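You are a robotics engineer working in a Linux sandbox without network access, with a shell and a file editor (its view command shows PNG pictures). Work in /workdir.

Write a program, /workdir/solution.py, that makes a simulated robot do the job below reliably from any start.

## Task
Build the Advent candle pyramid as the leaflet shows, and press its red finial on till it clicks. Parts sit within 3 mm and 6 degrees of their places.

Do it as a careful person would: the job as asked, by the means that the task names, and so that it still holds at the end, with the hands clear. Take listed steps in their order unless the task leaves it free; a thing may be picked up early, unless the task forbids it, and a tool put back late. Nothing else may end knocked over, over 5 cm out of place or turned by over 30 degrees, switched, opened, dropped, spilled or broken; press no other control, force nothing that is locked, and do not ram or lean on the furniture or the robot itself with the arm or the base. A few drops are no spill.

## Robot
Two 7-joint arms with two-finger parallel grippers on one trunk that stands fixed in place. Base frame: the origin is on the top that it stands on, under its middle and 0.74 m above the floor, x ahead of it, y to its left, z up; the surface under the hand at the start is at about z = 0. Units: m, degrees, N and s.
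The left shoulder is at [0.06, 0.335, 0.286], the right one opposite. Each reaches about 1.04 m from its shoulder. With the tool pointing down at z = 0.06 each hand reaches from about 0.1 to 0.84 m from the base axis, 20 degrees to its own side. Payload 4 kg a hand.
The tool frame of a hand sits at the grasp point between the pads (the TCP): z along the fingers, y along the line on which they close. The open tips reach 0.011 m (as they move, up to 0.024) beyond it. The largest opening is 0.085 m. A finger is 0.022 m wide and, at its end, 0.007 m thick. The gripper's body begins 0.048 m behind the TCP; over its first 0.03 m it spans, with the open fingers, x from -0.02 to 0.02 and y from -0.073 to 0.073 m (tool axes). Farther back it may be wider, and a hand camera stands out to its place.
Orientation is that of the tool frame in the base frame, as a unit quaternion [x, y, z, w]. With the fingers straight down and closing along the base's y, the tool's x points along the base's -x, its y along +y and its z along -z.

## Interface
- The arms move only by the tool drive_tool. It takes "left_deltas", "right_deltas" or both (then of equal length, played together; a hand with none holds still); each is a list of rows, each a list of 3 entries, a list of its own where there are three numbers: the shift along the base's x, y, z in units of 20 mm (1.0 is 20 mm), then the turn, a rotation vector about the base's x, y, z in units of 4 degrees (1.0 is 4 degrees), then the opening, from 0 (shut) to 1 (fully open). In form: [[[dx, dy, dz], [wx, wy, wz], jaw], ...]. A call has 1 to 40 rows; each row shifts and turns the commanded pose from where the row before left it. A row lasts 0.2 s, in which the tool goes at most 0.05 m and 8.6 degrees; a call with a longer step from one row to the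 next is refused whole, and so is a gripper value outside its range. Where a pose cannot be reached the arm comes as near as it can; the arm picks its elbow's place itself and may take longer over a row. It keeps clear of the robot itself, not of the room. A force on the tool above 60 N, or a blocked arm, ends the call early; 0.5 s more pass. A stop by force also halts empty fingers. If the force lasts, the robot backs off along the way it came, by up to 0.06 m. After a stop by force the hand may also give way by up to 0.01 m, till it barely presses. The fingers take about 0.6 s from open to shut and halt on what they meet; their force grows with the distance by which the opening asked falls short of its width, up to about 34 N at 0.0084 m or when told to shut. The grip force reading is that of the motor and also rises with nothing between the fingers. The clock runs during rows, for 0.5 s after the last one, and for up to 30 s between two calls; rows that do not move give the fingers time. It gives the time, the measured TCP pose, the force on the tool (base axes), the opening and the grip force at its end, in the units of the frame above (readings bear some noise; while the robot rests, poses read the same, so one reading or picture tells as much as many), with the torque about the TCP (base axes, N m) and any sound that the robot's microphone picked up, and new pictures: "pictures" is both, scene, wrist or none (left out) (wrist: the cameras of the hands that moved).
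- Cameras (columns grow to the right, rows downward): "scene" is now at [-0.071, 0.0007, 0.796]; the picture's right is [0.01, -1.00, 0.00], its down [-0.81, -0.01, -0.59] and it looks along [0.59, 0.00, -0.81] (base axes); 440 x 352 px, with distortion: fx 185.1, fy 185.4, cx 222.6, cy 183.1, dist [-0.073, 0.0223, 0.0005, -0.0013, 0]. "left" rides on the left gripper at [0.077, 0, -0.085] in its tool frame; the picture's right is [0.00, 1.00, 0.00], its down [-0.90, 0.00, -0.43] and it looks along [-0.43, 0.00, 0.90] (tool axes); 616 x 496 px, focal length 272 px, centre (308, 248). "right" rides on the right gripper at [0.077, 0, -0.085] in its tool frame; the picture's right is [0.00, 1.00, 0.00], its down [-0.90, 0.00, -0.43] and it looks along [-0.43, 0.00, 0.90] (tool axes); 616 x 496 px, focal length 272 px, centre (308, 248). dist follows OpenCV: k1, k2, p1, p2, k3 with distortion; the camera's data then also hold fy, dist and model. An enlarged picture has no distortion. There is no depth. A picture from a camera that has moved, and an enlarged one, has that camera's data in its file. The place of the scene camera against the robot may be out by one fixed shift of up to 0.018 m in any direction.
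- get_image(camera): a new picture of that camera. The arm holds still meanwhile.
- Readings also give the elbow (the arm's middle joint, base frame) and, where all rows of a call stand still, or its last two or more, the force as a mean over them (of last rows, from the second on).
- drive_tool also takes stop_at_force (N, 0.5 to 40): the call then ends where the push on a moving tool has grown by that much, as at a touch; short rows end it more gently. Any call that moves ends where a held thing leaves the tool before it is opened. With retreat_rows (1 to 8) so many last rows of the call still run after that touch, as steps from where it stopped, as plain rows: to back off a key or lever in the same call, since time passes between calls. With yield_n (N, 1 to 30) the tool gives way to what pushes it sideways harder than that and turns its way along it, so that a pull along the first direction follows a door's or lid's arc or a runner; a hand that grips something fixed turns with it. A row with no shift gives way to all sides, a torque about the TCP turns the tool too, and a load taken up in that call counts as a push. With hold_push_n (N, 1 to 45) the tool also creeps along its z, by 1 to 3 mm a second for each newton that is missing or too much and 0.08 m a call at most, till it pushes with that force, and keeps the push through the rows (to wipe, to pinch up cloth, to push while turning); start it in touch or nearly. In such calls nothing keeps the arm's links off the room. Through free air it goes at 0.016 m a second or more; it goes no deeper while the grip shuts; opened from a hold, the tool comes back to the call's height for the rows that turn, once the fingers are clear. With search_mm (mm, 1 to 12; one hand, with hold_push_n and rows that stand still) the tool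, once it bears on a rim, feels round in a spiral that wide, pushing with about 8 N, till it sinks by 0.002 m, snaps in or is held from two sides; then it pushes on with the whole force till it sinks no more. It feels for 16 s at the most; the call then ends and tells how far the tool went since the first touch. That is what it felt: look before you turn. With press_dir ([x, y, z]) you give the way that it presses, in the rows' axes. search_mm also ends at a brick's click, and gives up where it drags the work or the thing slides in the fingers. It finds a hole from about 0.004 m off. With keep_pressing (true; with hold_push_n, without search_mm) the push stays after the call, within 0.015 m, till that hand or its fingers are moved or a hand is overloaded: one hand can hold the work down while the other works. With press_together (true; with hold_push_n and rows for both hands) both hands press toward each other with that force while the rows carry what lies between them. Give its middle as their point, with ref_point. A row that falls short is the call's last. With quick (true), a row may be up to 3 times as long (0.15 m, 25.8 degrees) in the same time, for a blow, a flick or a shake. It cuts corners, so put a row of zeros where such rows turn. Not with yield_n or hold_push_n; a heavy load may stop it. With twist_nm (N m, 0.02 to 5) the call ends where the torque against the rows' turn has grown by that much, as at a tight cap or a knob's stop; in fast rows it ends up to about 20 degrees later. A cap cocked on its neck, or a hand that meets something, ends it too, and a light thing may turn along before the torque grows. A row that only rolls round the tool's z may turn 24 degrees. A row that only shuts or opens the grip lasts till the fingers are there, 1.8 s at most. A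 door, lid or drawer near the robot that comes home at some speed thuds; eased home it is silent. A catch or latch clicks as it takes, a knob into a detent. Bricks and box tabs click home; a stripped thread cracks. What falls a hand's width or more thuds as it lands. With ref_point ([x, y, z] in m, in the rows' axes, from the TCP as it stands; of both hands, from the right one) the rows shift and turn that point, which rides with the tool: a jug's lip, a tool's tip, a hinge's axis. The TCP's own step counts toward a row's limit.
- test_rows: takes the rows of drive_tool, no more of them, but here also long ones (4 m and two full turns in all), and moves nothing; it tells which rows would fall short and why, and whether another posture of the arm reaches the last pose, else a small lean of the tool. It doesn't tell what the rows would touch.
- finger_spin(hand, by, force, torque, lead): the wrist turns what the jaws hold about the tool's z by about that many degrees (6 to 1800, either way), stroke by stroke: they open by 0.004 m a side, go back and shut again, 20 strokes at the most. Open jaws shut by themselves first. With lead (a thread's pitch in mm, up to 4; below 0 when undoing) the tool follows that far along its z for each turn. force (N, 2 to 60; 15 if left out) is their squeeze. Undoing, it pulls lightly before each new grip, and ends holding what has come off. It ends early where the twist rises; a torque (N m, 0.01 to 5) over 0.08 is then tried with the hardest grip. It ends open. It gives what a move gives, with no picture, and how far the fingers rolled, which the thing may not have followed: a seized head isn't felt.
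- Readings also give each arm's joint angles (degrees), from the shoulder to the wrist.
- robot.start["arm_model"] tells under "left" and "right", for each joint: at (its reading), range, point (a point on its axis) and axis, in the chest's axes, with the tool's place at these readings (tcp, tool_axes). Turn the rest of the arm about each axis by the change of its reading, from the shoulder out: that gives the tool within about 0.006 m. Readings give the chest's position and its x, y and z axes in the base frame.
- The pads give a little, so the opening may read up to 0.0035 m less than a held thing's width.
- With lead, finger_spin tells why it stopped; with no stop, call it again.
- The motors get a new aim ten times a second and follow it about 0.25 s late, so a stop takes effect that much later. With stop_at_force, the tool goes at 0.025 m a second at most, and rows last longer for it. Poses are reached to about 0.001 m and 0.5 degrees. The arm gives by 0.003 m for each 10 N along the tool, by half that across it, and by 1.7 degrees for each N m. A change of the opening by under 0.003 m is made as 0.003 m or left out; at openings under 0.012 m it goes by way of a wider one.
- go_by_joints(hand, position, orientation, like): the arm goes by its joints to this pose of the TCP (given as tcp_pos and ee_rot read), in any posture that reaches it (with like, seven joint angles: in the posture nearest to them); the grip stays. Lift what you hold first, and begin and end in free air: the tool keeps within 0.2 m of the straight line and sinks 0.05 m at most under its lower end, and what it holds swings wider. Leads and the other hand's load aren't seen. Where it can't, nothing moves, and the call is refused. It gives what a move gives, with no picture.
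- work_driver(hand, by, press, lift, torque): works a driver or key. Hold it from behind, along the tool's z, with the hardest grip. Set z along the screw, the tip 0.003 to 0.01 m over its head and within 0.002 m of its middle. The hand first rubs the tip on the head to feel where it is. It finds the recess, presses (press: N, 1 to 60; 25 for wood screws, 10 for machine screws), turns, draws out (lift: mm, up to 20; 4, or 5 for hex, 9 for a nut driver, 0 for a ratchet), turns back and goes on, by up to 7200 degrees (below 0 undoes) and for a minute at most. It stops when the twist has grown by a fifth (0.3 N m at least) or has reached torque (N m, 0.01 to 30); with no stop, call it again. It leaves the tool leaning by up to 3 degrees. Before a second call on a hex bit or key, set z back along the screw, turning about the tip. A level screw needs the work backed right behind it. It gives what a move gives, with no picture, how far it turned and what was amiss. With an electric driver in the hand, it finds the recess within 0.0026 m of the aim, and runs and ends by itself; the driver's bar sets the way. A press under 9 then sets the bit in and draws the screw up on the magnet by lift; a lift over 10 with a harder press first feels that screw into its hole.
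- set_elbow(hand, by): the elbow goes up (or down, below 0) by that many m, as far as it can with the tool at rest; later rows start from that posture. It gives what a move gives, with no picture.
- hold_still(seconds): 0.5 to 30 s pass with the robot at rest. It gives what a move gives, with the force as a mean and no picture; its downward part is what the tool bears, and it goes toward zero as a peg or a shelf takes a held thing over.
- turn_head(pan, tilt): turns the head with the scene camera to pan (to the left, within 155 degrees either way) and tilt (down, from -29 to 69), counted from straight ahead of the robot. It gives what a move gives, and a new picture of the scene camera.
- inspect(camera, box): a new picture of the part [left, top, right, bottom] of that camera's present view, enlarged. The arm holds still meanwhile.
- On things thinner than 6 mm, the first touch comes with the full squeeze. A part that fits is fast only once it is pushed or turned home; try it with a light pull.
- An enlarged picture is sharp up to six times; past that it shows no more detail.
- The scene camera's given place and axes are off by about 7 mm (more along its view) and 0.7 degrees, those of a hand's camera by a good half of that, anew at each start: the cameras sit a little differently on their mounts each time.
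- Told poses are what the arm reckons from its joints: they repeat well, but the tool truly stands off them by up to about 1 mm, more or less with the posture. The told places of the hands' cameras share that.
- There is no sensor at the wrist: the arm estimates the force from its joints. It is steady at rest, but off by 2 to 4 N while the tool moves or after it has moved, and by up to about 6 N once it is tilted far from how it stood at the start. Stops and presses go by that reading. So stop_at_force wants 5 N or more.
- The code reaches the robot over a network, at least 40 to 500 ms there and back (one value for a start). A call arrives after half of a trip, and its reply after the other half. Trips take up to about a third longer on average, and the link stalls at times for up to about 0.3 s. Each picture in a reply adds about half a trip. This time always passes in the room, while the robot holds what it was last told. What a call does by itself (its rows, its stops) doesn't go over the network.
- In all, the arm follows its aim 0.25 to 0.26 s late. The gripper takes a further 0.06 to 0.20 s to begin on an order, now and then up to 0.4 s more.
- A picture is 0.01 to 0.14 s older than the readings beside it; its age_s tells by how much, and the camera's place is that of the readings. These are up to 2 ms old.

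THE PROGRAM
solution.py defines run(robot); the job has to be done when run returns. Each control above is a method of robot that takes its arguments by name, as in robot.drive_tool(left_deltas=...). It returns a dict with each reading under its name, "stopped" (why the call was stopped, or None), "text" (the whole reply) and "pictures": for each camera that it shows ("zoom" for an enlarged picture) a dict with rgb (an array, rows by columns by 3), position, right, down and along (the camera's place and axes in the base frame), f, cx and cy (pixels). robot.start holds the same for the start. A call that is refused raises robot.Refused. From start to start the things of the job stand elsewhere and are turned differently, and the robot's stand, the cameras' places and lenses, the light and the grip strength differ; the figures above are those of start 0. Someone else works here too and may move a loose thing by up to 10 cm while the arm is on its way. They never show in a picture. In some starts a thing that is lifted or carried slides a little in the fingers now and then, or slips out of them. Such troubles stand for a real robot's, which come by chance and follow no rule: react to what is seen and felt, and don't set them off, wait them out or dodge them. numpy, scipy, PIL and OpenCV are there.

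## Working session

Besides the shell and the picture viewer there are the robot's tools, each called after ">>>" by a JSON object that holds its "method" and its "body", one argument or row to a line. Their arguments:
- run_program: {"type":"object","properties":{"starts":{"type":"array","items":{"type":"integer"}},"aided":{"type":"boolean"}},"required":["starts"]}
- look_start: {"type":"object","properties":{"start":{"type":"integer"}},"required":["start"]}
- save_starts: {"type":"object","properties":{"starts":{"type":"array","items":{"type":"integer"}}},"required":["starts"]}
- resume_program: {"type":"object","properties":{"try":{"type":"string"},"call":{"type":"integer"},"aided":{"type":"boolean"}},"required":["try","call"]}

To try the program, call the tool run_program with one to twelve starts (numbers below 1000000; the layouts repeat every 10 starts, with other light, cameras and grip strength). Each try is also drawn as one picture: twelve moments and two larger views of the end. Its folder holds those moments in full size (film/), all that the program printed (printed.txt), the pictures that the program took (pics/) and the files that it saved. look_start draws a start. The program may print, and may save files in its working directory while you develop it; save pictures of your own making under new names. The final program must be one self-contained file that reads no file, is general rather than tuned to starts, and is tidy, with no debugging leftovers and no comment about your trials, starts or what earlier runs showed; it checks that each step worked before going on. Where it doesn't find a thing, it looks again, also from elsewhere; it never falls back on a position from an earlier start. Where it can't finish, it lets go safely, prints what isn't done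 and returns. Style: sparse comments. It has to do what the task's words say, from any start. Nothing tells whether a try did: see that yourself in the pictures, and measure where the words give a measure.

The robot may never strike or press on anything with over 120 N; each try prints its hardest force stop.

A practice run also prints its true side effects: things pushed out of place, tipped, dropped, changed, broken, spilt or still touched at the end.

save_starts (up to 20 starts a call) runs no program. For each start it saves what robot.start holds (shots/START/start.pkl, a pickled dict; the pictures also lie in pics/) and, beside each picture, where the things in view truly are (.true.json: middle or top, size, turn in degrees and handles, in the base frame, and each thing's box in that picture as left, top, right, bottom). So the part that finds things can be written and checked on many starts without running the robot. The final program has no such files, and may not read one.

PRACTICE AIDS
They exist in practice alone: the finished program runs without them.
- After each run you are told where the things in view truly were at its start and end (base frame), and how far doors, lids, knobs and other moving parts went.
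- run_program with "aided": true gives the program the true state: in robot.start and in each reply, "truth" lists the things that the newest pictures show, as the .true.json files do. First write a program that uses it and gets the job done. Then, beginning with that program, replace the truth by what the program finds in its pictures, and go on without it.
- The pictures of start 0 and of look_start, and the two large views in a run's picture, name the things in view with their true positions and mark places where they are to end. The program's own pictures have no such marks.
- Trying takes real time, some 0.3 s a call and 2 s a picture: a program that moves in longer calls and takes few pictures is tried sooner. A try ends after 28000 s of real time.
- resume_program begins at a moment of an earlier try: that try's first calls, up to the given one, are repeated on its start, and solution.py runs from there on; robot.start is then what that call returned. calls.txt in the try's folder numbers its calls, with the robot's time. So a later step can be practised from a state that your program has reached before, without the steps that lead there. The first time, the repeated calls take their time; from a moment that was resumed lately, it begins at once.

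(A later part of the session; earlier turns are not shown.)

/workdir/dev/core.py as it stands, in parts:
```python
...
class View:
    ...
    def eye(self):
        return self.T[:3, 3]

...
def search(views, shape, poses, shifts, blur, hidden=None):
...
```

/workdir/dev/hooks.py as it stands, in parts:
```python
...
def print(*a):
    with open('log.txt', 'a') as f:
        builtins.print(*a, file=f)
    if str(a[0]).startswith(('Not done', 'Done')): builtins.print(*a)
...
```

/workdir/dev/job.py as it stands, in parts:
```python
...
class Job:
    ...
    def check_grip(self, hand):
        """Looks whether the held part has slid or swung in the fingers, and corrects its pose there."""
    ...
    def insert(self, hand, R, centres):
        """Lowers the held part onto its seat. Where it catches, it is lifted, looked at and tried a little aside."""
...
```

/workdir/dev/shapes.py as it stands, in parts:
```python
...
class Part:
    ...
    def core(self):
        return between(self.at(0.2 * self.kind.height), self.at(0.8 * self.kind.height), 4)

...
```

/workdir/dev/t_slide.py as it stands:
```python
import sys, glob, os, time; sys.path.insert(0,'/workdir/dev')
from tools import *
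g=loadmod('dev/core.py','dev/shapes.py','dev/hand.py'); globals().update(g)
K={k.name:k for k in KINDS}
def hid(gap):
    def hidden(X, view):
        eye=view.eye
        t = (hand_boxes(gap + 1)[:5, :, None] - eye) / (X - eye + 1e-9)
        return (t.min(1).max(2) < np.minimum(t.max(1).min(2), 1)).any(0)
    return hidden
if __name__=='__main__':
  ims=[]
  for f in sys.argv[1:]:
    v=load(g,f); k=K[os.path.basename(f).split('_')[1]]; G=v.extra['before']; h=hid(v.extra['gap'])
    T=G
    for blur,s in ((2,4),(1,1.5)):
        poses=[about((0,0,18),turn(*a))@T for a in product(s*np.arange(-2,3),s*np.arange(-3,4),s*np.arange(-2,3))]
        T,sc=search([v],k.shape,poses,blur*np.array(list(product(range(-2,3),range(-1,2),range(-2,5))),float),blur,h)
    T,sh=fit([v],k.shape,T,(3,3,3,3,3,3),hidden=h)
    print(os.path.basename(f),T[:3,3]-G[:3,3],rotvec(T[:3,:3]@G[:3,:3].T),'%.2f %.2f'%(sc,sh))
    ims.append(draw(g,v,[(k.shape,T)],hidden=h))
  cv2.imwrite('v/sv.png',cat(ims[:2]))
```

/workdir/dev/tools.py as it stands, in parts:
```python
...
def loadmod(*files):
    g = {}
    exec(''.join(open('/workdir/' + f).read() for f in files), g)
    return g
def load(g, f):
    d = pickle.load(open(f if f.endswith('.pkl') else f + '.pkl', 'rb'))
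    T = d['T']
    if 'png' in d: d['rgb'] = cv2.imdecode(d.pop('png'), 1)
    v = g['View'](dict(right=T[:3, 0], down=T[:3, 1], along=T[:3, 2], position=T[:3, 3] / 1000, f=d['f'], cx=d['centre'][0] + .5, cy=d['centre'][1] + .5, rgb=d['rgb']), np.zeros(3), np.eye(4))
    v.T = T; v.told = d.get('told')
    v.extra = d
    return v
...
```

```bash
cd /workdir && cat dev/t_slide2.py dev/tools.py; sed -n 1152p solution.py >/dev/null; ls runs | tail -20; ls runs/024_start100 | head -30
```

```text
import sys, glob, os, pickle; sys.path.insert(0,'/workdir/dev')
from t_slide import *
out=[]
for f in sorted(glob.glob('runs/024_*/*_grip.pkl')+glob.glob('runs/021_*/*_grip.pkl')):
    v=load(g,f); k=K[os.path.basename(f).split('_')[1]]; G=v.extra['before']; h=hid(v.extra['gap'])
    big=k.radius>40
    poses=spun(G,range(-6,7,2)) if big else [about((0,0,24),turn(x=a))@G for a in (0,-1.5,1.5,-3,3)]
    sh=np.array(list(product([0],(-1,0,1),np.arange(-3,12.1,.5))),float)
    T,sc=search([v],k.shape,poses,sh,1,h)
    prof=match(v,k.shape,frame((0,0,G[2,3]-T[2,3]))@T,np.outer(np.arange(-3,13),(0,0,1)),1,h)
    U,share=fit([v],k.shape,T,(0.02,1,2,1.5,0.02,3 if big else 0),hidden=h)
    S,share2=fit([v],k.shape,U,(0.02,1,2,1.5,3,3 if big else 0),hidden=h)
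    out.append((f,k.name,T[2,3]-G[2,3],U[2,3]-G[2,3],sc,share,S[2,3]-G[2,3],rotvec(S[:3,:3]@G[:3,:3].T)[1],share2,prof))
pickle.dump(out,open('v/slide2.pk','wb'))
for k in K:
    r=[o for o in out if o[1]==k]; a=np.array([o[2:9] for o in r])
    print(k,len(r),'med',np.median(a,0),'sd',1.48*np.median(abs(a-np.median(a,0)),0))
    print('   prof',np.mean([o[9] for o in r],0))
    for o in r:
        if abs(o[3]-np.median(a[:,1]))>1.5: print('    ',o[0][5:],np.array(o[2:9]))
import pickle, sys, cv2, numpy as np
np.set_printoptions(precision=2, suppress=True, linewidth=200)
def loadmod(*files):
    g = {}
    exec(''.join(open('/workdir/' + f).read() for f in files), g)
    return g
def load(g, f):
    d = pickle.load(open(f if f.endswith('.pkl') else f + '.pkl', 'rb'))
    T = d['T']
    if 'png' in d: d['rgb'] = cv2.imdecode(d.pop('png'), 1)
    v = g['View'](dict(right=T[:3, 0], down=T[:3, 1], along=T[:3, 2], position=T[:3, 3] / 1000, f=d['f'], cx=d['centre'][0] + .5, cy=d['centre'][1] + .5, rgb=d['rgb']), np.zeros(3), np.eye(4))
    v.T = T; v.told = d.get('told')
    v.extra = d
    return v
def rectify(v, axis, z0, z1, w, k, t=None):
    a = np.array([axis[0], axis[1], 0.])
    n = a - v.eye; n[2] = 0; n /= np.linalg.norm(n)
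    if t is None: t = np.array([n[1], -n[0], 0])
    s = np.arange(-w * k, w * k) / k; z = np.arange(z1 * k, z0 * k, -1) / k
    X = a + s[None, :, None] * t + z[:, None, None] * np.array([0, 0, 1.])
    im = cv2.remap(v.rgb, v.project(X).astype('f4'), None, cv2.INTER_CUBIC)[..., ::-1]
    im = np.clip(255 * (np.maximum(im, 0) / 255.) ** 0.75, 0, 255).astype('u1').copy()
    for zi in range(z0, z1):
        if zi % (5 if k > 5 else 10) == 0:
            y = int((z1 - zi) * k); cv2.line(im, (0, y), (20 if zi % 10 == 0 else 10, y), (255, 255, 0), 1)
            if zi % 10 == 0: cv2.putText(im, str(zi), (22, y + 4), 0, 0.4, (255, 255, 0), 1)
    for si in range(-w, w + 1):
        if si % (5 if k > 5 else 10) == 0:
            x = int((si + w) * k); cv2.line(im, (x, 0), (x, 24 if si == 0 else 10), (255, 255, 0), 1); cv2.line(im, (x, im.shape[0] - (24 if si == 0 else 10)), (x, im.shape[0]), (255, 255, 0), 1)
    return im
def cat(ims):
    H = max(i.shape[0] for i in ims)
    return np.hstack([np.pad(i, ((0, H - i.shape[0]), (0, 4), (0, 0))) for i in ims])
def vcat(ims):
    W = max(i.shape[1] for i in ims)
    return np.vstack([np.pad(i, ((0, 4), (0, W - i.shape[1]), (0, 0))) for i in ims])
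def draw(g, v, items, k=1, hidden=None, label=None):
    im = cv2.resize(v.rgb.astype('u1')[..., ::-1], None, fx=k, fy=k, interpolation=cv2.INTER_CUBIC).copy()
    for shape, T in items:
        _, uv, _ = g['outline'](v, shape, T, hidden=hidden)
        for p in (uv + .5) * k - .5:
            cv2.circle(im, tuple(np.round(np.clip(p, -1e4, 1e4) * 16).astype(int).tolist()), 12, (0, 255, 0), -1, cv2.LINE_AA, 4)
    if label: cv2.putText(im, label, (4, 16), 0, 0.5, (255, 255, 0), 1)
    return im
022_start1
022_start2
023_start0
023_start3
023_start4
023_start6
023_start7
023_start8
024_start100
024_start101
024_start102
024_start103
024_start104
024_start105
024_start106
024_start107
024_start108
024_start109
024_start111
024_start112
003_base.pkl
020_base.pkl
046_holder_measure.pkl
048_holder_measure.pkl
056_holder_seat.pkl
057_holder_grip.pkl
066_holder_measure.pkl
068_holder_measure.pkl
070_holder_measure.pkl
080_holder_seat.pkl
081_holder_grip.pkl
090_holder_measure.pkl
092_holder_measure.pkl
094_holder_measure.pkl
104_holder_seat.pkl
105_holder_grip.pkl
110_holder_stuck.pkl
119_holder_stuck.pkl
126_holder_stuck.pkl
131_holder_stuck.pkl
138_holder_measure.pkl
140_holder_measure.pkl
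142_holder_measure.pkl
150_holder_seat.pkl
151_holder_grip.pkl
158_holder_measure.pkl
160_turntable_measure.pkl
162_turntable_measure.pkl
170_turntable_seat.pkl
172_turntable_grip.pkl
```

```bash
cd /workdir && cat > dev/t_grip3.py <<'EOF'
import sys, glob, os, pickle; sys.path.insert(0,'/workdir/dev')
from tools import *
g=loadmod('dev/core.py','dev/shapes.py','dev/hand.py','dev/job.py')
L=[]
g['print']=lambda *a: L.append(' '.join(map(str,a)))
g['keep']=lambda *a,**k: None
K={k.name:k for k in g['KINDS']}
import types
res=[]
files=sorted(glob.glob('runs/024_*/*_grip.pkl'))
for f in files:
    v=load(g,f); k=K[os.path.basename(f).split('_')[1]]
    h=g['Hand'].__new__(g['Hand']); h.gap=v.extra['gap']; h.grip=v.extra['before']; h.part=g['Part'](k,np.eye(4)); h.mount=g['inv'](g['LENS'])@v.T; h.T=np.eye(4); h.middle=0
    h.look_at=lambda *a,v=v: v
    L.clear()
    g['Job'].check_grip(None,h)
    import re
    m=re.search(r'(\S+) vs (\S+)',L[-1])
    res.append((f,k.name,float(m[1])-float(m[2]),float(m[2]),[l for l in L if l in('SLID','SWUNG')],L[-1]))
for k in K:
    r=[x for x in res if x[1]==k]
    print(k,len(r),'gain',np.percentile([x[2] for x in r],[0,50,90,100]),'score',np.percentile([x[3] for x in r],[0,50,100]))
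    for x in r:
        if x[4]: print('   ',x[0][5:],x[4],x[5][:200])
EOF
time python3 dev/t_grip3.py
```

```text
fan 12 gain [0.   0.   0.01 0.01] score [0.66 0.7  0.73]
cross 16 gain [0.   0.   0.1  0.17] score [0.53 0.7  0.74]
    024_start104/471_cross_grip.pkl ['SLID']  grip [-0.18 -0.06 22.7 ] moved [ 0.   -0.03  4.92] [-0.03  0.   -0.37] score 0.73 share 0.78 gap 44.9 | slid [0.  0.  5.5] [0. 0. 0.] 0.73 vs 0.73 share 0
    024_start104/529_cross_grip.pkl ['SWUNG']  grip [-0.18  0.57 22.7 ] moved [-0.87 -0.64  5.91] [ 0.04 -5.3  -2.18] score 0.60 share 0.84 gap 44.9 | slid [-1.15 -1.    6.43] [ 0.09 -5.   -2.  ] 0.77 vs 0.60 share 0
    024_start104/570_cross_grip.pkl ['SWUNG']  grip [-0.18  1.52 22.7 ] moved [-0.98 -1.58  6.17] [ 0.17 -5.21 -3.97] score 0.58 share 0.83 gap 44.9 | slid [-1.15 -1.    6.43] [ 0.18 -5.   -4.  ] 0.74 vs 0.58 share 0
    024_start104/694_cross_grip.pkl ['SLID']  grip [-0.18  2.73 22.7 ] moved [ 0.   -2.02  8.84] [ 0.   -0.   -1.69] score 0.53 share 0.34 gap 44.9 | slid [-0.92 -1.    7.45] [ 0.07 -4.   -2.  ] 0.57 vs 0.53 share 0
    024_start105/463_cross_grip.pkl ['SLID']  grip [ 0.14 -0.32 22.5 ] moved [ 0.   -0.05  1.58] [ 0.02 -0.01  0.49] score 0.68 share 0.67 gap 44.8 | slid [1.  0.  0.5] [0. 0. 0.] 0.72 vs 0.68 share 0
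turntable 12 gain [-0.02  0.    0.    0.01] score [0.63 0.65 0.69]
pillar 48 gain [-0.01  0.    0.01  0.02] score [0.51 0.62 0.67]
    024_start104/352_pillar_grip.pkl ['SLID']  grip [  0.15   0.25 118.3 ] moved [ 0.   -0.14  2.57] [0.09 0.   0.  ] score 0.67 share 0.72 gap 15.2 | slid [0.  0.  2.5] [0. 0. 0.] 0.66 vs 0.67 share 0
shaft 12 gain [-0.01  0.01  0.01  0.01] score [0.48 0.52 0.55]
candle 48 gain [0.   0.01 0.01 0.04] score [0.56 0.66 0.73]
    024_start103/245_candle_grip.pkl ['SLID']  grip [-0.42 -0.   59.4 ] moved [ 0.    0.2  -1.65] [-0.4  0.  -0. ] score 0.64 share 0.71 gap 14.0 | slid [-1.   0.   0.5] [0. 0. 0.] 0.65 vs 0.64 share 0
singer 36 gain [0.   0.01 0.02 0.03] score [0.49 0.53 0.61]
    024_start107/168_singer_grip.pkl ['SLID']  grip [ 0.34  0.77 47.8 ] moved [-0.    0.1  -1.54] [-0.38  0.   -0.  ] score 0.56 share 0.65 gap 18.0 | slid [-0.01  0.    0.47] [0. 2. 0.] 0.58 vs 0.56 share 0
holder 48 gain [0.   0.01 0.03 0.05] score [0.47 0.55 0.63]
finial 12 gain [0.01 0.02 0.03 0.03] score [0.54 0.58 0.62]
real	0m52.639s
user	0m50.047s
sys	0m2.303s
```

>>> {"method": "run_program", "body": {
  "starts": [200,201,202,203]
}}

```text
start 200: the program ran to its end; ended at 810 s after 584 calls; force stops 0; side effects: none; picture: runs/025_start200/film.png
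truly, at the start (base frame, m): pyramid base middle [0.544, -0.033, 0.01], turned 76.0 degrees; pyramid turntable middle [0.45, -0.333, 0.026], turned 89.0 degrees; carol singer middle [0.594, -0.389, 0.037], turned 89.0 degrees; carol singer middle [0.595, -0.337, 0.037], turned 89.0 degrees; carol singer middle [0.597, -0.285, 0.037], turned 89.0 degrees; turned pillar middle [0.359, -0.383, 0.076], turned 89.0 degrees; brass candle holder middle [0.539, -0.388, 0.02], turned 89.0 degrees; turned pillar middle [0.36, -0.331, 0.076], turned 89.0 degrees; brass candle holder middle [0.54, -0.336, 0.02], turned 89.0 degrees; turned pillar middle [0.362, -0.279, 0.076], turned 89.0 degrees; brass candle holder middle [0.542, -0.284, 0.02], turned 89.0 degrees; turned pillar middle [0.363, -0.227, 0.076], turned 89.0 degrees; brass candle holder middle [0.543, -0.232, 0.02], turned 89.0 degrees; pyramid shaft middle [0.453, -0.229, 0.085], turned 89.0 degrees; red pyramid candle middle [0.35, 0.21, 0.038], turned 90.0 degrees; red pyramid candle middle [0.405, 0.21, 0.038], turned 90.0 degrees
truly, at the end (base frame, m): pyramid base middle [0.544, -0.033, 0.01], turned 76.0 degrees; pyramid turntable middle [0.544, -0.033, 0.03], turned 76.0 degrees; carol singer middle [0.522, -0.055, 0.052], turned -43.0 degrees; carol singer middle [0.536, -0.002, 0.052], turned -168.0 degrees; turned pillar middle [0.527, -0.099, 0.08], turned 90.0 degrees; brass candle holder middle [0.475, -0.074, 0.024], turned 90.0 degrees; turned pillar middle [0.478, -0.017, 0.08], turned 45.0 degrees; brass candle holder middle [0.502, 0.036, 0.024], turned 89.0 degrees; turned pillar middle [0.56, 0.033, 0.08], turned 45.0 degrees; red pyramid candle middle [0.585, -0.101, 0.058], turned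 91.0 degrees; red pyramid candle middle [0.475, -0.074, 0.058], turned 91.0 degrees; red pyramid candle middle [0.502, 0.036, 0.058], turned 91.0 degrees; red pyramid candle middle [0.613, 0.008, 0.058], turned 91.0 degrees; pyramid cross piece middle [0.544, -0.033, 0.145], turned 76.0 degrees; fan wheel middle [0.544, -0.033, 0.177], turned 76.0 degrees; red finial middle [0.544, -0.032, 0.205], turned 94.0 degrees
Done: the pyramid stands and its finial has clicked.

start 201: the program ran to its end; ended at 753 s after 548 calls; force stops 0; side effects: none; picture: runs/025_start201/film.png
truly, at the start (base frame, m): pyramid base middle [0.556, -0.052, 0.01], turned 96.0 degrees; pyramid turntable middle [0.445, -0.336, 0.026], turned 90.0 degrees; carol singer middle [0.59, -0.388, 0.037], turned 90.0 degrees; carol singer middle [0.59, -0.336, 0.037], turned 90.0 degrees; carol singer middle [0.59, -0.284, 0.037], turned 90.0 degrees; turned pillar middle [0.355, -0.388, 0.076], turned 90.0 degrees; brass candle holder middle [0.535, -0.388, 0.02], turned 90.0 degrees; turned pillar middle [0.355, -0.336, 0.076], turned 90.0 degrees; brass candle holder middle [0.535, -0.336, 0.02], turned 90.0 degrees; turned pillar middle [0.355, -0.284, 0.076], turned 90.0 degrees; brass candle holder middle [0.535, -0.284, 0.02], turned 90.0 degrees; turned pillar middle [0.355, -0.232, 0.076], turned 90.0 degrees; brass candle holder middle [0.535, -0.232, 0.02], turned 90.0 degrees; pyramid shaft middle [0.445, -0.232, 0.085], turned 90.0 degrees; red pyramid candle middle [0.353, 0.199, 0.038], turned 93.0 degrees; red pyramid candle middle [0.408, 0.202, 0.038], turned 93.0 degrees
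truly, at the end (base frame, m): pyramid base middle [0.557, -0.052, 0.01], turned 96.0 degrees; pyramid turntable middle [0.557, -0.052, 0.03], turned 96.0 degrees; carol singer middle [0.544, -0.082, 0.052], turned -24.0 degrees; carol singer middle [0.538, -0.026, 0.052], turned -144.0 degrees; turned pillar middle [0.564, -0.12, 0.08], turned 96.0 degrees; brass candle holder middle [0.506, -0.115, 0.024], turned 96.0 degrees; turned pillar middle [0.489, -0.06, 0.08], turned 141.0 degrees; brass candle holder middle [0.495, -0.002, 0.024], turned 104.0 degrees; turned pillar middle [0.55, 0.015, 0.08], turned 141.0 degrees; red pyramid candle middle [0.619, -0.103, 0.058], turned 99.0 degrees; red pyramid candle middle [0.506, -0.115, 0.058], turned 99.0 degrees; red pyramid candle middle [0.495, -0.002, 0.058], turned 100.0 degrees; red pyramid candle middle [0.607, 0.009, 0.058], turned 99.0 degrees; pyramid cross piece middle [0.557, -0.053, 0.145], turned 96.0 degrees; fan wheel middle [0.557, -0.052, 0.177], turned 96.0 degrees; red finial middle [0.557, -0.052, 0.205], turned 88.0 degrees
Done: the pyramid stands and its finial has clicked.

start 202: the program ran to its end; ended at 761 s after 558 calls; force stops 0; side effects: none; picture: runs/025_start202/film.png
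truly, at the start (base frame, m): pyramid base middle [0.55, -0.014, 0.01], turned 83.0 degrees; pyramid turntable middle [0.464, -0.332, 0.026], turned 91.0 degrees; carol singer middle [0.609, -0.382, 0.037], turned 91.0 degrees; carol singer middle [0.609, -0.33, 0.037], turned 91.0 degrees; carol singer middle [0.608, -0.278, 0.037], turned 91.0 degrees; turned pillar middle [0.374, -0.385, 0.076], turned 91.0 degrees; brass candle holder middle [0.554, -0.383, 0.02], turned 91.0 degrees; turned pillar middle [0.374, -0.333, 0.076], turned 91.0 degrees; brass candle holder middle [0.554, -0.331, 0.02], turned 91.0 degrees; turned pillar middle [0.373, -0.281, 0.076], turned 91.0 degrees; brass candle holder middle [0.553, -0.279, 0.02], turned 91.0 degrees; turned pillar middle [0.372, -0.229, 0.076], turned 91.0 degrees; brass candle holder middle [0.552, -0.227, 0.02], turned 91.0 degrees; pyramid shaft middle [0.462, -0.228, 0.085], turned 91.0 degrees; red pyramid candle middle [0.35, 0.21, 0.038], turned 90.0 degrees; red pyramid candle middle [0.405, 0.21, 0.038], turned 90.0 degrees
truly, at the end (base frame, m): pyramid base middle [0.55, -0.014, 0.01], turned 83.0 degrees; pyramid turntable middle [0.55, -0.014, 0.03], turned 82.0 degrees; carol singer middle [0.53, -0.039, 0.052], turned -39.0 degrees; carol singer middle [0.538, 0.015, 0.052], turned -158.0 degrees; turned pillar middle [0.541, -0.082, 0.08], turned 83.0 degrees; brass candle holder middle [0.487, -0.064, 0.024], turned 83.0 degrees; turned pillar middle [0.483, -0.006, 0.08], turned 129.0 degrees; turned pillar middle [0.559, 0.053, 0.08], turned 38.0 degrees; red pyramid candle middle [0.599, -0.078, 0.058], turned 83.0 degrees; red pyramid candle middle [0.486, -0.064, 0.058], turned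 83.0 degrees; red pyramid candle middle [0.501, 0.049, 0.058], turned 83.0 degrees; red pyramid candle middle [0.614, 0.035, 0.058], turned 83.0 degrees; pyramid cross piece middle [0.55, -0.015, 0.145], turned 83.0 degrees; fan wheel middle [0.55, -0.013, 0.177], turned 84.0 degrees; red finial middle [0.55, -0.014, 0.205], turned 72.0 degrees; fan board middle [0.47, 0.31, 0.018], turned 90.0 degrees
Done: the pyramid stands and its finial has clicked.

start 203: the program ran to its end; ended at 855 s after 596 calls; force stops 0; side effects: none; picture: runs/025_start203/film.png
truly, at the start (base frame, m): pyramid base middle [0.519, -0.049, 0.01], turned 93.0 degrees; pyramid turntable middle [0.461, -0.346, 0.026], turned 86.0 degrees; carol singer middle [0.603, -0.407, 0.037], turned 86.0 degrees; carol singer middle [0.606, -0.355, 0.037], turned 86.0 degrees; carol singer middle [0.609, -0.303, 0.037], turned 86.0 degrees; turned pillar middle [0.368, -0.392, 0.076], turned 86.0 degrees; brass candle holder middle [0.548, -0.403, 0.02], turned 86.0 degrees; turned pillar middle [0.372, -0.34, 0.076], turned 86.0 degrees; brass candle holder middle [0.551, -0.351, 0.02], turned 86.0 degrees; turned pillar middle [0.375, -0.288, 0.076], turned 86.0 degrees; brass candle holder middle [0.554, -0.299, 0.02], turned 86.0 degrees; turned pillar middle [0.378, -0.236, 0.076], turned 86.0 degrees; brass candle holder middle [0.558, -0.248, 0.02], turned 86.0 degrees; pyramid shaft middle [0.468, -0.242, 0.085], turned 86.0 degrees; red pyramid candle middle [0.35, 0.2, 0.038], turned 91.0 degrees; red pyramid candle middle [0.405, 0.201, 0.038], turned 91.0 degrees
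truly, at the end (base frame, m): pyramid base middle [0.519, -0.049, 0.01], turned 93.0 degrees; pyramid turntable middle [0.519, -0.049, 0.03], turned 92.0 degrees; carol singer middle [0.504, -0.077, 0.052], turned -28.0 degrees; carol singer middle [0.502, -0.022, 0.052], turned -152.0 degrees; turned pillar middle [0.523, -0.117, 0.08], turned 89.0 degrees; brass candle holder middle [0.466, -0.109, 0.024], turned 89.0 degrees; turned pillar middle [0.451, -0.053, 0.08], turned 45.0 degrees; brass candle holder middle [0.459, 0.004, 0.024], turned 135.0 degrees; turned pillar middle [0.515, 0.019, 0.08], turned 45.0 degrees; red pyramid candle middle [0.579, -0.102, 0.058], turned 95.0 degrees; red pyramid candle middle [0.466, -0.109, 0.058], turned 95.0 degrees; red pyramid candle middle [0.459, 0.004, 0.058], turned 95.0 degrees; pyramid cross piece middle [0.519, -0.048, 0.145], turned 93.0 degrees; fan wheel middle [0.519, -0.048, 0.177], turned 57.0 degrees; red finial middle [0.519, -0.048, 0.205], turned 92.0 degrees; figure board middle [0.488, -0.321, 0.008], turned 86.0 degrees
Done: the pyramid stands and its finial has clicked.
```

```bash
cd /workdir && python3 dev/stats.py 25; grep -h -E "^(found|tray|cal| turn| lead|SLID|SWUNG|Trouble)" runs/025_*/log.txt | cut -c1-230
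```

```text
holder    n  16 ins  16 regrip 0 | min pick 0.63 seat 0.94 after 0.59 | slid max 0.03 | y sd 0.10 | off max 1.25 err sd 0.00 max 0.00 | F max 5.40
turntable n   4 ins   4 regrip 0 | min pick 0.71 seat 0.92 after 0.77 | slid max 0.01 | y sd 0.04 | off max 0.47 err sd 0.27 max 0.50 | F max 5.00
singer    n  12 ins  12 regrip 7 | min pick 0.69 seat 0.85 after 0.67 | slid max 0.03 | y sd 0.13 | off max 55.40 err sd 54.47 max 121.40 | F max 5.30
candle    n  16 ins  16 regrip 0 | min pick 0.69 seat 0.60 after 0.65 | slid max 0.01 | y sd 0.17 | off max 1.49 err sd 0.00 max 0.00 | F max 5.50
pillar    n  16 ins  16 regrip 0 | min pick 0.60 seat 0.83 after 0.52 | slid max 0.01 | y sd 0.30 | off max 0.65 err sd 0.00 max 0.00 | F max 6.70
shaft     n   4 ins   4 regrip 0 | min pick 0.61 seat 0.67 after 0.46 | slid max 0.01 | y sd 0.09 | off max 1.10 err sd 0.00 max 0.00 | F max 4.40
cross     n   4 ins  12 regrip 0 | min pick 0.78 seat 0.61 after 0.67 | slid max 0.04 | y sd 0.07 | off max 1.61 err sd 0.15 max 0.50 | F max 2.60
fan       n   4 ins   4 regrip 0 | min pick 0.84 seat 0.57 after 0.68 | slid max 0.00 | y sd 0.08 | off max 1.80 err sd 0.11 max 0.40 | F max 5.10
finial    n   4 ins   4 regrip 0 | min pick 0.66 seat 0.45 after 0.64 | slid max 0.02 | y sd 0.08 | off max 1.47 err sd 0.00 max 0.00 | F max 6.80
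cal left 62 [  1.2    1.12  -1.57  -0.24   0.18   0.74 543.64 -32.76 -14.18] 0.174
cal right 55 [ -3.87   0.23   5.31   0.04   0.11  -0.   542.85 -33.99 -14.19] 0.135
tray [ 474.25 -307.09   16.  ] yaw -1.6 score 0.55 (149.5, 109.5)
tray [470.48 306.17  16.  ] yaw 0.2 score 0.73 (154, 134.5)
found 20 fan 0.76 can 0.74 can 0.69 fin 0.68 hol 0.68 can 0.67 hol 0.66 hol 0.65 can 0.65 tur 0.64 sin 0.63 hol 0.63 cro 0.62 pil 0.61 pil 0.60 pil 0.60 sin 0.57 sin 0.56 pil 0.56 sha 0.41
 turn 0.6 moved [ 0.35  0.15 -0.02] by 0.4 score 0.68
 turn 0.2 moved [-0.62 -0.33  0.04] by 119.6 score 0.69
 turn 0.6 moved [ 0.56  1.05 -0.07] by -119.6 score 0.70
 turn -0.6 moved [-0.27 -0.66 -0.1 ] by -1.1 score 0.72
 turn -0.6 moved [ 0.15 -0.59 -0.09] by -0.1 score 0.72
 turn -0.4 moved [0.69 0.52 0.07] by -119.8 score 0.70
cal left 36 [ -2.19  -4.57   7.77  -0.05  -0.09  -0.11 556.51 -52.31   6.08] 0.143
cal right 62 [  1.73  -2.89  -1.96  -0.04  -0.19   0.23 556.43 -51.61   6.1 ] 0.13
tray [ 470.32 -306.94   16.  ] yaw -0.0 score 0.52 (149.5, 109.5)
tray [468.14 305.35  16.  ] yaw 2.7 score 0.70 (154, 134.5)
found 20 fan 0.77 can 0.73 can 0.71 hol 0.69 can 0.69 can 0.67 tur 0.66 fin 0.66 hol 0.65 hol 0.64 sin 0.63 sin 0.62 pil 0.60 hol 0.60 sin 0.59 cro 0.57 pil 0.56 pil 0.56 pil 0.55 sha 0.45
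 turn 0.0 moved [ 0.52 -0.02  0.  ] by -0.0 score 0.67
 turn 0.2 moved [ 0.42 -0.06  0.  ] by 0.2 score 0.68
 turn 0.8 moved [-0.29 -0.31 -0.05] by 0.6 score 0.68
cal left 59 [ -1.36   1.01  -2.13   0.13  -0.18  -0.27 549.69 -14.75  -7.18] 0.122
cal right 53 [ -4.13  -5.39   3.23   0.18   0.05   0.4  549.71 -14.04  -7.08] 0.098
tray [ 488.01 -305.11   16.  ] yaw 0.8 score 0.53 (149.5, 109.5)
tray [469.77 309.75  16.  ] yaw -0.1 score 0.74 (154, 134.5)
found 20 fan 0.76 can 0.74 can 0.73 can 0.71 can 0.70 fin 0.68 hol 0.66 tur 0.65 hol 0.65 sin 0.65 cro 0.64 hol 0.62 hol 0.61 sin 0.59 pil 0.58 pil 0.56 pil 0.56 sin 0.56 pil 0.53 sha 0.46
 turn -1.1 moved [-0.89  0.24 -0.03] by -1.1 score 0.69
 turn -1.1 moved [0.71 0.15 0.05] by 0.0 score 0.71
 turn -1.2 moved [-0.28 -0.3  -0.01] by -0.1 score 0.74
 turn -1.2 moved [ 0.69  0.24 -0.01] by 120.0 score 0.69
cal left 36 [  2.15  -2.95   4.05  -0.05  -0.26  -0.59 517.89 -48.84   3.48] 0.164
cal right 61 [ -3.4    5.04   0.68  -0.06   0.08  -0.26 519.17 -49.24   3.24] 0.103
tray [ 487.16 -321.67   16.  ] yaw -3.6 score 0.51 (149.5, 109.5)
tray [465.83 298.58  16.  ] yaw 1.6 score 0.73 (154, 134.5)
found 19 fan 0.76 can 0.73 can 0.69 hol 0.69 can 0.67 can 0.66 tur 0.66 hol 0.66 fin 0.65 sin 0.64 hol 0.63 pil 0.62 sin 0.61 hol 0.61 cro 0.59 pil 0.56 pil 0.56 pil 0.51 sha 0.46
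tray [465.62 302.98  16.  ] yaw 1.5 score 0.73 (154, 134.5)
tray [ 487.11 -321.86   16.  ] yaw -3.8 score 0.44 (149.5, 109.5)
found 20 fan 0.78 can 0.69 can 0.68 tur 0.67 sin 0.66 hol 0.65 hol 0.65 sin 0.63 fin 0.62 hol 0.62 can 0.61 cro 0.60 pil 0.60 hol 0.59 can 0.56 pil 0.54 pil 0.52 pil 0.51 sha 0.49 sin 0.40
 turn 0.3 moved [-0.27  0.07  0.  ] by 0.8 score 0.71
 turn 0.0 moved [-0.1   0.2  -0.02] by 119.8 score 0.69
 turn 0.0 moved [ 0.32  0.33 -0.02] by -120.0 score 0.69
 turn -1.3 moved [-0.43  0.14 -0.09] by -1.3 score 0.74
 turn -1.5 moved [-0.19  0.14 -0.11] by -0.2 score 0.73
 turn -1.4 moved [ 0.26 -0.14 -0.08] by 120.1 score 0.70
```

View /workdir/runs/025_start200/film.png

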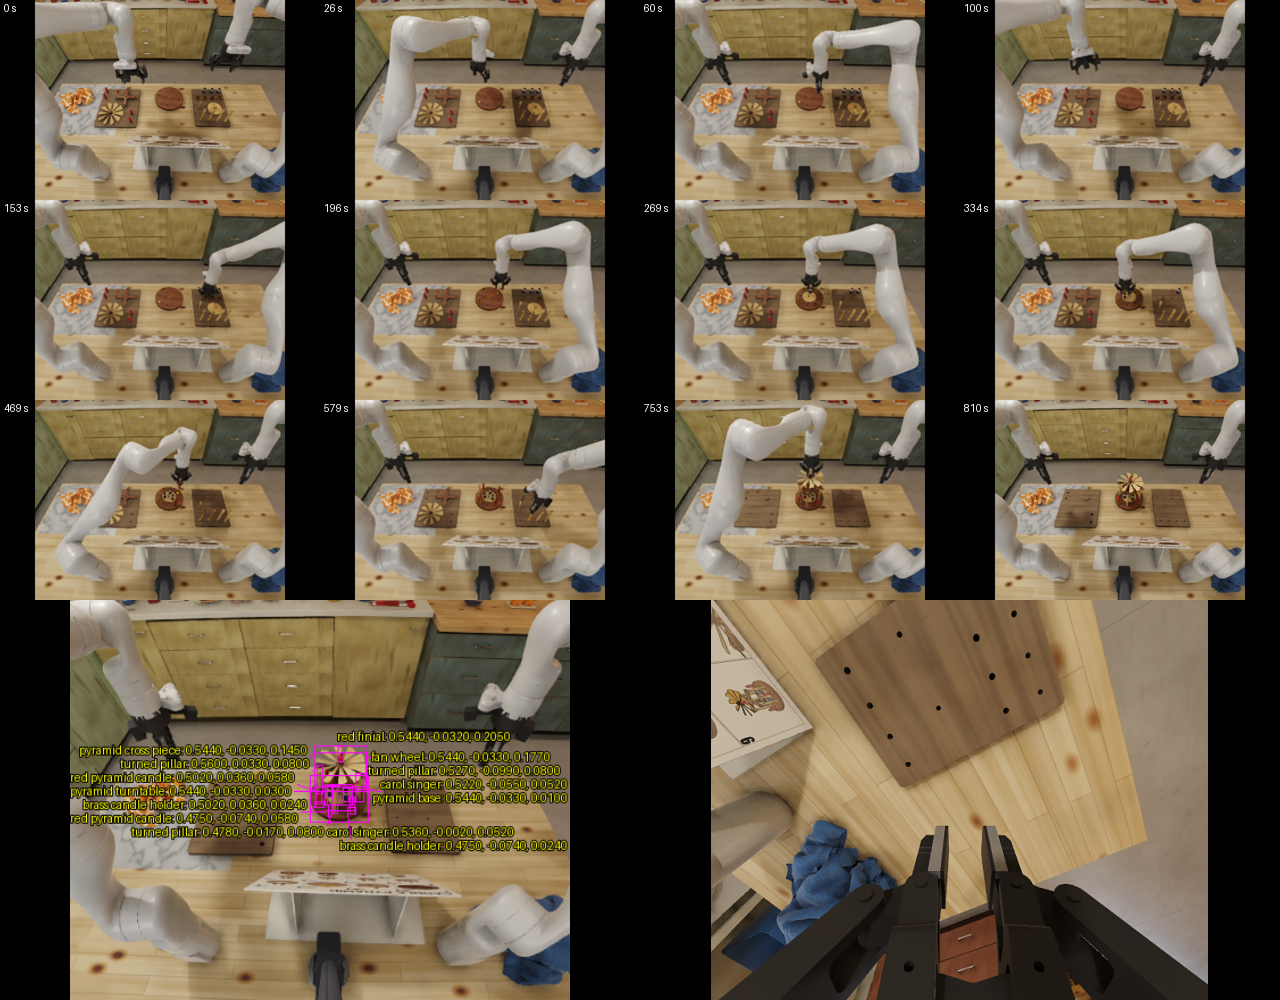

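```bash
cd /workdir && grep -n -A28 "def survey" dev/job_v2b.py; grep -h "^found" runs/024_*/log.txt | cut -c1-260; cat dev/show.py; ls runs/025_start203/pics | head -50
```

```text
162:    def survey(self, hand, shift):
163-        views, s = [], hand.side
164-        hand.jaw = 1.0
165-        for x, y, yaw in ((490, 400, 180), (500, 200, 20)):
166-            self.travel(hand, tool((x - abs(shift), s * (y + shift), 300), s * yaw))
167-            views.append(hand.look())
168-        poses = spun(upright(470, 315 * s, TRAY_TOP), range(-20, 21, 2))
169-        (T, score), size = max(((search(views, rectangle(*size), poses, grid(130, 4), 4), size) for size in TRAY_SIZES),
170-                               key=lambda found: found[0][1])
171-        self.trays[s] = fit(views, rectangle(*size), T, (4, 4, 0, 0, 0, 2), (5, 3, 2), hand.hidden)[0], size
172-        print('tray', self.trays[s][0][:3, 3], 'yaw %.1f score %.2f' % (yaw_of(self.trays[s][0]), score), size)
173-        return [sighting for kind in KINDS for sighting in
174-                sweep(views, kind, standing(kind, kind.stock), (485, 325 * s), (190, 200), 4 if kind.radius > 40 else 2)]
175-
176-    def take_stock(self):
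177-        """Finds the parts that wait on the trays."""
178-        kept = [p for p in self.parts if p.state != "stocked"]
179-        for shift in (0, -40, 40):
180-            sightings = [s for hand in (self.active, self.other(self.active))
181-                         for s in self.survey(self.use(hand), shift)]
182-            self.parts = list(kept)
183-            for score, part in sorted(sightings, key=lambda s: -s[0]):
184-                kind = part.kind
185-                free = all(dist(part.T[:2, 3], p.T[:2, 3]) > max(kind.radius, p.kind.radius) + 5 for p in self.parts)
186-                if score > 0.4 and free and sum(p.kind is kind for p in self.parts) < kind.count:
187-                    self.parts.append(part)
188-            print('found', len(self.parts), ' '.join('%s %.2f' % (p.kind.name[:3], s) for s, p in sorted(sightings, key=lambda s: -s[0]) if p in self.parts))
189-            if len(self.parts) == len(self.seats):
190-                break
found 20 fan 0.75 can 0.73 can 0.71 hol 0.71 can 0.70 can 0.66 sin 0.66 tur 0.64 hol 0.62 cro 0.62 hol 0.61 pil 0.61 pil 0.61 fin 0.61 sin 0.60 pil 0.59 sin 0.58 hol 0.57 pil 0.55 sha 0.47
found 20 fan 0.80 can 0.77 can 0.71 can 0.68 can 0.68 hol 0.66 tur 0.66 hol 0.66 fin 0.64 hol 0.63 sin 0.63 pil 0.62 cro 0.62 hol 0.61 sin 0.60 pil 0.59 sin 0.59 pil 0.59 pil 0.55 sha 0.55
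found 20 fan 0.77 can 0.73 can 0.72 can 0.68 can 0.66 sin 0.66 fin 0.65 hol 0.64 tur 0.64 hol 0.63 hol 0.62 cro 0.61 pil 0.61 sin 0.59 hol 0.58 pil 0.58 pil 0.58 sin 0.55 sha 0.50 pil 0.50
found 20 fan 0.78 can 0.71 can 0.70 hol 0.69 tur 0.66 hol 0.63 can 0.63 sin 0.62 pil 0.62 sin 0.60 can 0.60 hol 0.59 pil 0.59 cro 0.57 fin 0.55 hol 0.55 pil 0.55 pil 0.50 sin 0.49 sha 0.48
found 20 fan 0.79 can 0.77 can 0.74 can 0.68 can 0.67 tur 0.67 hol 0.67 hol 0.65 hol 0.65 sin 0.64 fin 0.64 hol 0.64 pil 0.63 cro 0.63 sin 0.62 sin 0.61 pil 0.60 pil 0.59 pil 0.55 sha 0.49
found 20 can 0.75 fan 0.74 can 0.71 hol 0.66 tur 0.65 can 0.64 hol 0.64 hol 0.63 can 0.63 fin 0.63 sin 0.62 pil 0.62 pil 0.61 cro 0.59 pil 0.59 sin 0.58 hol 0.58 sin 0.57 pil 0.55 sha 0.52
found 20 fan 0.77 can 0.74 can 0.71 can 0.70 sin 0.68 can 0.68 tur 0.66 hol 0.66 hol 0.65 fin 0.64 hol 0.63 pil 0.61 sin 0.60 hol 0.60 sin 0.59 pil 0.59 pil 0.57 cro 0.57 sha 0.52 pil 0.51
found 20 fan 0.77 can 0.74 can 0.70 hol 0.69 can 0.68 hol 0.67 can 0.66 fin 0.64 tur 0.63 hol 0.61 hol 0.59 cro 0.59 sin 0.58 sin 0.58 pil 0.57 pil 0.57 pil 0.54 pil 0.53 sin 0.51 sha 0.48
found 20 fan 0.77 can 0.74 can 0.72 can 0.69 can 0.69 fin 0.65 hol 0.64 hol 0.64 tur 0.63 hol 0.61 cro 0.61 sin 0.60 hol 0.60 pil 0.59 sin 0.57 pil 0.53 pil 0.53 pil 0.52 sin 0.48 sha 0.46
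found 20 can 0.81 fan 0.78 can 0.75 can 0.74 can 0.69 tur 0.67 fin 0.66 hol 0.66 hol 0.64 pil 0.63 sin 0.61 hol 0.61 sin 0.61 pil 0.61 hol 0.61 cro 0.59 pil 0.58 sin 0.58 pil 0.56 sha 0.51
found 20 fan 0.80 can 0.78 can 0.74 hol 0.69 can 0.67 can 0.67 tur 0.66 hol 0.66 fin 0.65 hol 0.63 pil 0.63 sin 0.61 hol 0.61 cro 0.61 sin 0.60 pil 0.60 sin 0.58 pil 0.58 pil 0.57 sha 0.50
found 20 fan 0.76 can 0.74 can 0.70 hol 0.69 can 0.68 can 0.68 fin 0.66 hol 0.65 tur 0.64 sin 0.64 cro 0.63 hol 0.61 pil 0.60 hol 0.60 pil 0.58 sin 0.57 pil 0.56 sin 0.55 pil 0.54 sha 0.47
import sys, glob, os; sys.path.insert(0,'/workdir/dev')
from tools import *
g=loadmod('dev/core.py','dev/shapes.py','dev/hand.py')
globals().update(g)
K={k.name:k for k in KINDS}
MARK=dict(holder=hole(4.3),turntable=hole(3.5),singer=hole(3.5),candle=CUP,pillar=hole(4.3),shaft=HUB,cross=POSTS,fan=SPINDLE,finial=CAP)
def picture(f,k=1):
    v=load(g,f); n=os.path.basename(f)[:-4].split('_')
    items=[]
    if 'pose' in v.extra and n[1] in K: items=[((g[v.extra['mark'][0]] if v.extra.get('mark') else MARK[n[1]]) if n[2]=='seat' else K[n[1]].shape,v.extra['pose'])]
    v.rgb=255*(v.rgb/255)**.8
    return draw(g,v,items,k=k,label='_'.join(n))
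if __name__=='__main__':
    run=glob.glob('/workdir/runs/%03d_*'%int(sys.argv[1].split(':')[0])+(sys.argv[1].split(':')[1] if ':' in sys.argv[1] else ''))[0]
    fs=[f for p in sys.argv[2:] for f in sorted(glob.glob(f'{run}/*{p}*.pkl'))]
    cols=2 if len(fs)<=4 else 3 if len(fs)<=9 else 4
    k=min(1,1300/cols/616)
    ims=[picture(f,k) for f in fs]
    cv2.imwrite('/workdir/v/sv.png',vcat([cat(ims[i:i+cols]) for i in range(0,len(ims),cols)]))
000_left.json
000_left.png
000_right.json
000_right.png
000_scene.json
000_scene.png
004_left.json
004_left.png
006_zoom.json
006_zoom.png
009_zoom.json
009_zoom.png
011_zoom.json
011_zoom.png
014_zoom.json
014_zoom.png
016_zoom.json
016_zoom.png
019_zoom.json
019_zoom.png
021_zoom.json
021_zoom.png
025_right.json
025_right.png
028_zoom.json
028_zoom.png
030_zoom.json
030_zoom.png
033_zoom.json
033_zoom.png
035_zoom.json
035_zoom.png
037_zoom.json
037_zoom.png
040_zoom.json
040_zoom.png
042_zoom.json
042_zoom.png
045_right.json
045_right.png
048_right.json
048_right.png
052_left.json
052_left.png
055_left.json
055_left.png
058_left.json
058_left.png
060_left.json
060_left.png
```

```bash
cd /workdir && grep -n -E "singer|turn|check|closed|chose" runs/025_start200/log.txt | sed -n 20,75p | cut -c1-170; ls runs/025_start200/*turn.pkl
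```

```text
56: check holder off [-0.03 -0.12  0.01] error 0.0 orbit 0
57:turntable call 132
58: chose z 14 play 13 drawback 0 room 26.1
59: measure turntable [ 449.17 -333.14   16.03] moved [-0.83  1.86  0.03] yaw -1.4 score 0.78 share 0.88
60: measure turntable [ 449.4  -333.31   15.99] moved [ 0.23 -0.16 -0.01] yaw -1.3 score 0.73 share 0.86
61: chose z 14 play 13 drawback 0 room 25.5
62: closed yaw -181 lean 0 gap 17.9 [-0.9  0.6  1.8] off [ 0.5  -0.22  0.34]
63: chose z 14 play 13 drawback 0 room 30.0
67: measure turntable [542.85 -33.92  19.93] moved [-0.25  0.11 -0.07] yaw -14.0 score 0.77 share 0.87
68: check turntable off [ 0.    0.07 -0.  ] error -0.2 orbit 0
69:singer call 155
70: chose z 24 play 13 drawback 0 room 13.9
71: measure singer [ 595.23 -284.63   15.98] moved [ 1.23  0.37 -0.02] yaw -0.0 score 0.71 share 0.85
72: measure singer [ 595.77 -284.79   15.99] moved [ 0.54 -0.16 -0.01] yaw -0.0 score 0.73 share 0.79
73: chose z 24 play 13 drawback 0 room 14.1
74: closed yaw -180 lean 0 gap 17.9 [ 0.  -0.1  2.7] off [-0.17 -0.11 -0.16]
75: chose z 24 play 13 drawback 0 room 30.0
79: measure singer [574.05 -41.4   30.98] moved [-0.16  0.07 -0.01] yaw -14.0 score 0.73 share 0.75
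80: turn 0.6 moved [ 0.35  0.15 -0.02] by 0.4 score 0.68
81: check singer off [-0.26 -0.11 -0.  ] error 0.0 orbit 0
82:singer call 176
83: chose z 24 play 13 drawback 0 room 13.9
84: measure singer [ 593.9  -336.45   15.98] moved [-0.1   0.55 -0.02] yaw -0.0 score 0.70 share 0.86
85: measure singer [ 594.38 -336.58   15.98] moved [ 0.47 -0.13 -0.02] yaw -0.0 score 0.71 share 0.78
86: chose z 24 play 13 drawback 0 room 14.4
87: closed yaw -180 lean 0 gap 17.9 [-0.6 -0.2  1.9] off [ 0.02  0.08 -0.16]
88: chose z 24 play 13 drawback 0 room 28.3
93: measure singer [533.88  -3.4   31.01] moved [ 0.21 -0.66  0.02] yaw 106.4 score 0.77 share 0.78
94: turn 0.2 moved [-0.62 -0.33  0.04] by 119.6 score 0.69
95: check singer off [13.52 53.73 -0.  ] error 121.4 orbit 0
96: chose z 24 play 13 drawback 0 room 6.7
97: closed yaw -180 lean 0 gap 17.6 [ 0.1 -0.3  1.7] off [0.12 0.13 0.44]
98: measure singer [533.68  -3.06  31.  ] moved [-0.21  0.34  0.  ] yaw -135.4 score 0.78 share 0.76
99: measure singer [533.85  -2.79  30.98] moved [ 0.17  0.27 -0.01] yaw -135.4 score 0.74 share 0.83
100: measure singer [534.09  -2.79  30.99] moved [ 0.24 -0.   -0.  ] yaw -135.4 score 0.68 share 0.83
101: turn 0.6 moved [ 0.56  1.05 -0.07] by -119.6 score 0.70
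102: check singer off [-0.05 -0.44 -0.  ] error -114.8 orbit 0
103: chose z 24 play 13 drawback 0 room 22.9
104: closed yaw -184 lean 0 gap 17.9 [1.  0.  2.2] off [-0.07 -0.38  0.14]
105: measure singer [534.63  -3.2   30.99] moved [ 0.55 -0.41 -0.01] yaw 106.4 score 0.69 share 0.77
106: measure singer [534.48  -2.82  30.99] moved [-0.15  0.38 -0.01] yaw 106.4 score 0.75 share 0.78
107: turn -0.6 moved [-0.27 -0.66 -0.1 ] by -1.1 score 0.72
108: check singer off [ 0.01  0.02 -0.  ] error -8.6 orbit 0
109: chose z 24 play 13 drawback 0 room 23.5
110: closed yaw -186 lean 0 gap 17.9 [0.6 1.4 1.1] off [-0.24  0.15 -0.26]
111: measure singer [534.48  -2.69  30.98] moved [ 0.    0.13 -0.02] yaw 105.2 score 0.72 share 0.77
112: measure singer [534.73  -3.05  30.98] moved [ 0.24 -0.36 -0.01] yaw 105.2 score 0.69 share 0.77
113: measure singer [534.74  -2.85  30.98] moved [ 0.02  0.2  -0.01] yaw 105.2 score 0.75 share 0.72
114: turn -0.6 moved [ 0.15 -0.59 -0.09] by -0.1 score 0.72
115: check singer off [ 0.08  0.57 -0.  ] error 1.7 orbit 0
116:singer call 250
117: chose z 24 play 13 drawback 0 room 30.0
118: measure singer [ 592.97 -388.66   15.99] moved [ 0.97  0.34 -0.01] yaw 0.0 score 0.73 share 0.82
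119: chose z 24 play 13 drawback 0 room 30.0
120: closed yaw -165 lean 0 gap 17.6 [0.5 0.5 1.4] off [ 0.54 -0.12  0.44]
121: chose z 24 play 13 drawback 0 room 20.8
runs/025_start200/176_turntable_turn.pkl
runs/025_start200/201_turntable_turn.pkl
runs/025_start200/216_turntable_turn.pkl
runs/025_start200/231_turntable_turn.pkl
runs/025_start200/250_turntable_turn.pkl
runs/025_start200/273_turntable_turn.pkl
```

```bash
cd /workdir && cat dev/t_tray.py | head -30; cat runs/025_start203/pics/045_right.json; cat runs/025_start203/calls.txt | sed -n 40,66p | cut -c1-150
```

```text
import sys, glob, os, json; sys.path.insert(0,'/workdir/dev')
from tools import *
g=loadmod('dev/core.py','dev/shapes.py','dev/hand.py'); globals().update(g)
import re
def survey_views(d):
    cal={l.split()[1]:np.array(re.findall(r'\[([^\]]+)\]',l)[0].split(),float) for l in open(d+'/log.txt') if l.startswith('cal')}
    out={}
    for h in ('left','right'):
        vs=[]
        for f in sorted(glob.glob(d+'/pics/*_%s.png'%h))[2:4]:
            j=json.load(open(f[:-4]+'.json')); j['rgb']=cv2.imread(f)[...,::-1]
            R=np.stack([j[k] for k in ('right','down','along')],1)
            tcp=1000*np.array(j['position'])-R@LENS[:3,:3].T@LENS[:3,3]
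            vs.append(View(j,tcp,screw(cal[h][:6])))
        out[h]=vs
    return out
if __name__=='__main__':
    V=survey_views('runs/021_start9'); ims=[]
    for h,c,yaw in (('left',(465,318),3),('right',(470,-310),0)):
        v=V[h][0]; s=np.arange(-200,200,.65)
        X=apply(upright(*c,16,yaw),np.stack([*np.meshgrid(-s,-s,indexing='ij'),np.zeros((len(s),len(s)))],-1))
        im=cv2.remap(v.rgb,v.project(X).astype('f4'),None,cv2.INTER_CUBIC)[...,::-1].clip(0,255).astype('u1').copy()
        for t in range(-200,200,10):
            p=int((200-t)/.65); L=14 if t%50==0 else 6
            cv2.line(im,(p,308-L),(p,308+L),(255,255,0)); cv2.line(im,(308-L,p),(308+L,p),(255,255,0))
        ims.append(im)
    cv2.imwrite('v/a.png',cat(ims))
{"position": [0.5694, -0.4005, 0.3834], "right": [-0.0009, -1.0, 0.002], "down": [-0.904, 0.0017, 0.4277], "along": [-0.4277, -0.0014, -0.904], "f": 272.5, "cx": 308.0, "cy": 248.0, "age_s": 0.02}40 93.5 s drive_tool
41 93.7 s get_image
42 99.0 s drive_tool
43 99.1 s get_image
44 114.2 s drive_tool
45 114.3 s get_image
46 119.7 s drive_tool
47 119.8 s get_image
48 133.9 s drive_tool
49 136.8 s drive_tool
50 136.9 s get_image
51 142.2 s drive_tool
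52 142.3 s get_image
53 159.3 s drive_tool
54 159.4 s inspect
55 160.9 s drive_tool
56 161.1 s inspect
57 162.4 s drive_tool
58 163.3 s drive_tool
59 164.1 s drive_tool
60 165.5 s drive_tool
61 167.0 s drive_tool
62 168.2 s drive_tool
63 171.2 s drive_tool
64 171.3 s inspect
65 171.6 s inspect
66 172.8 s drive_tool
```

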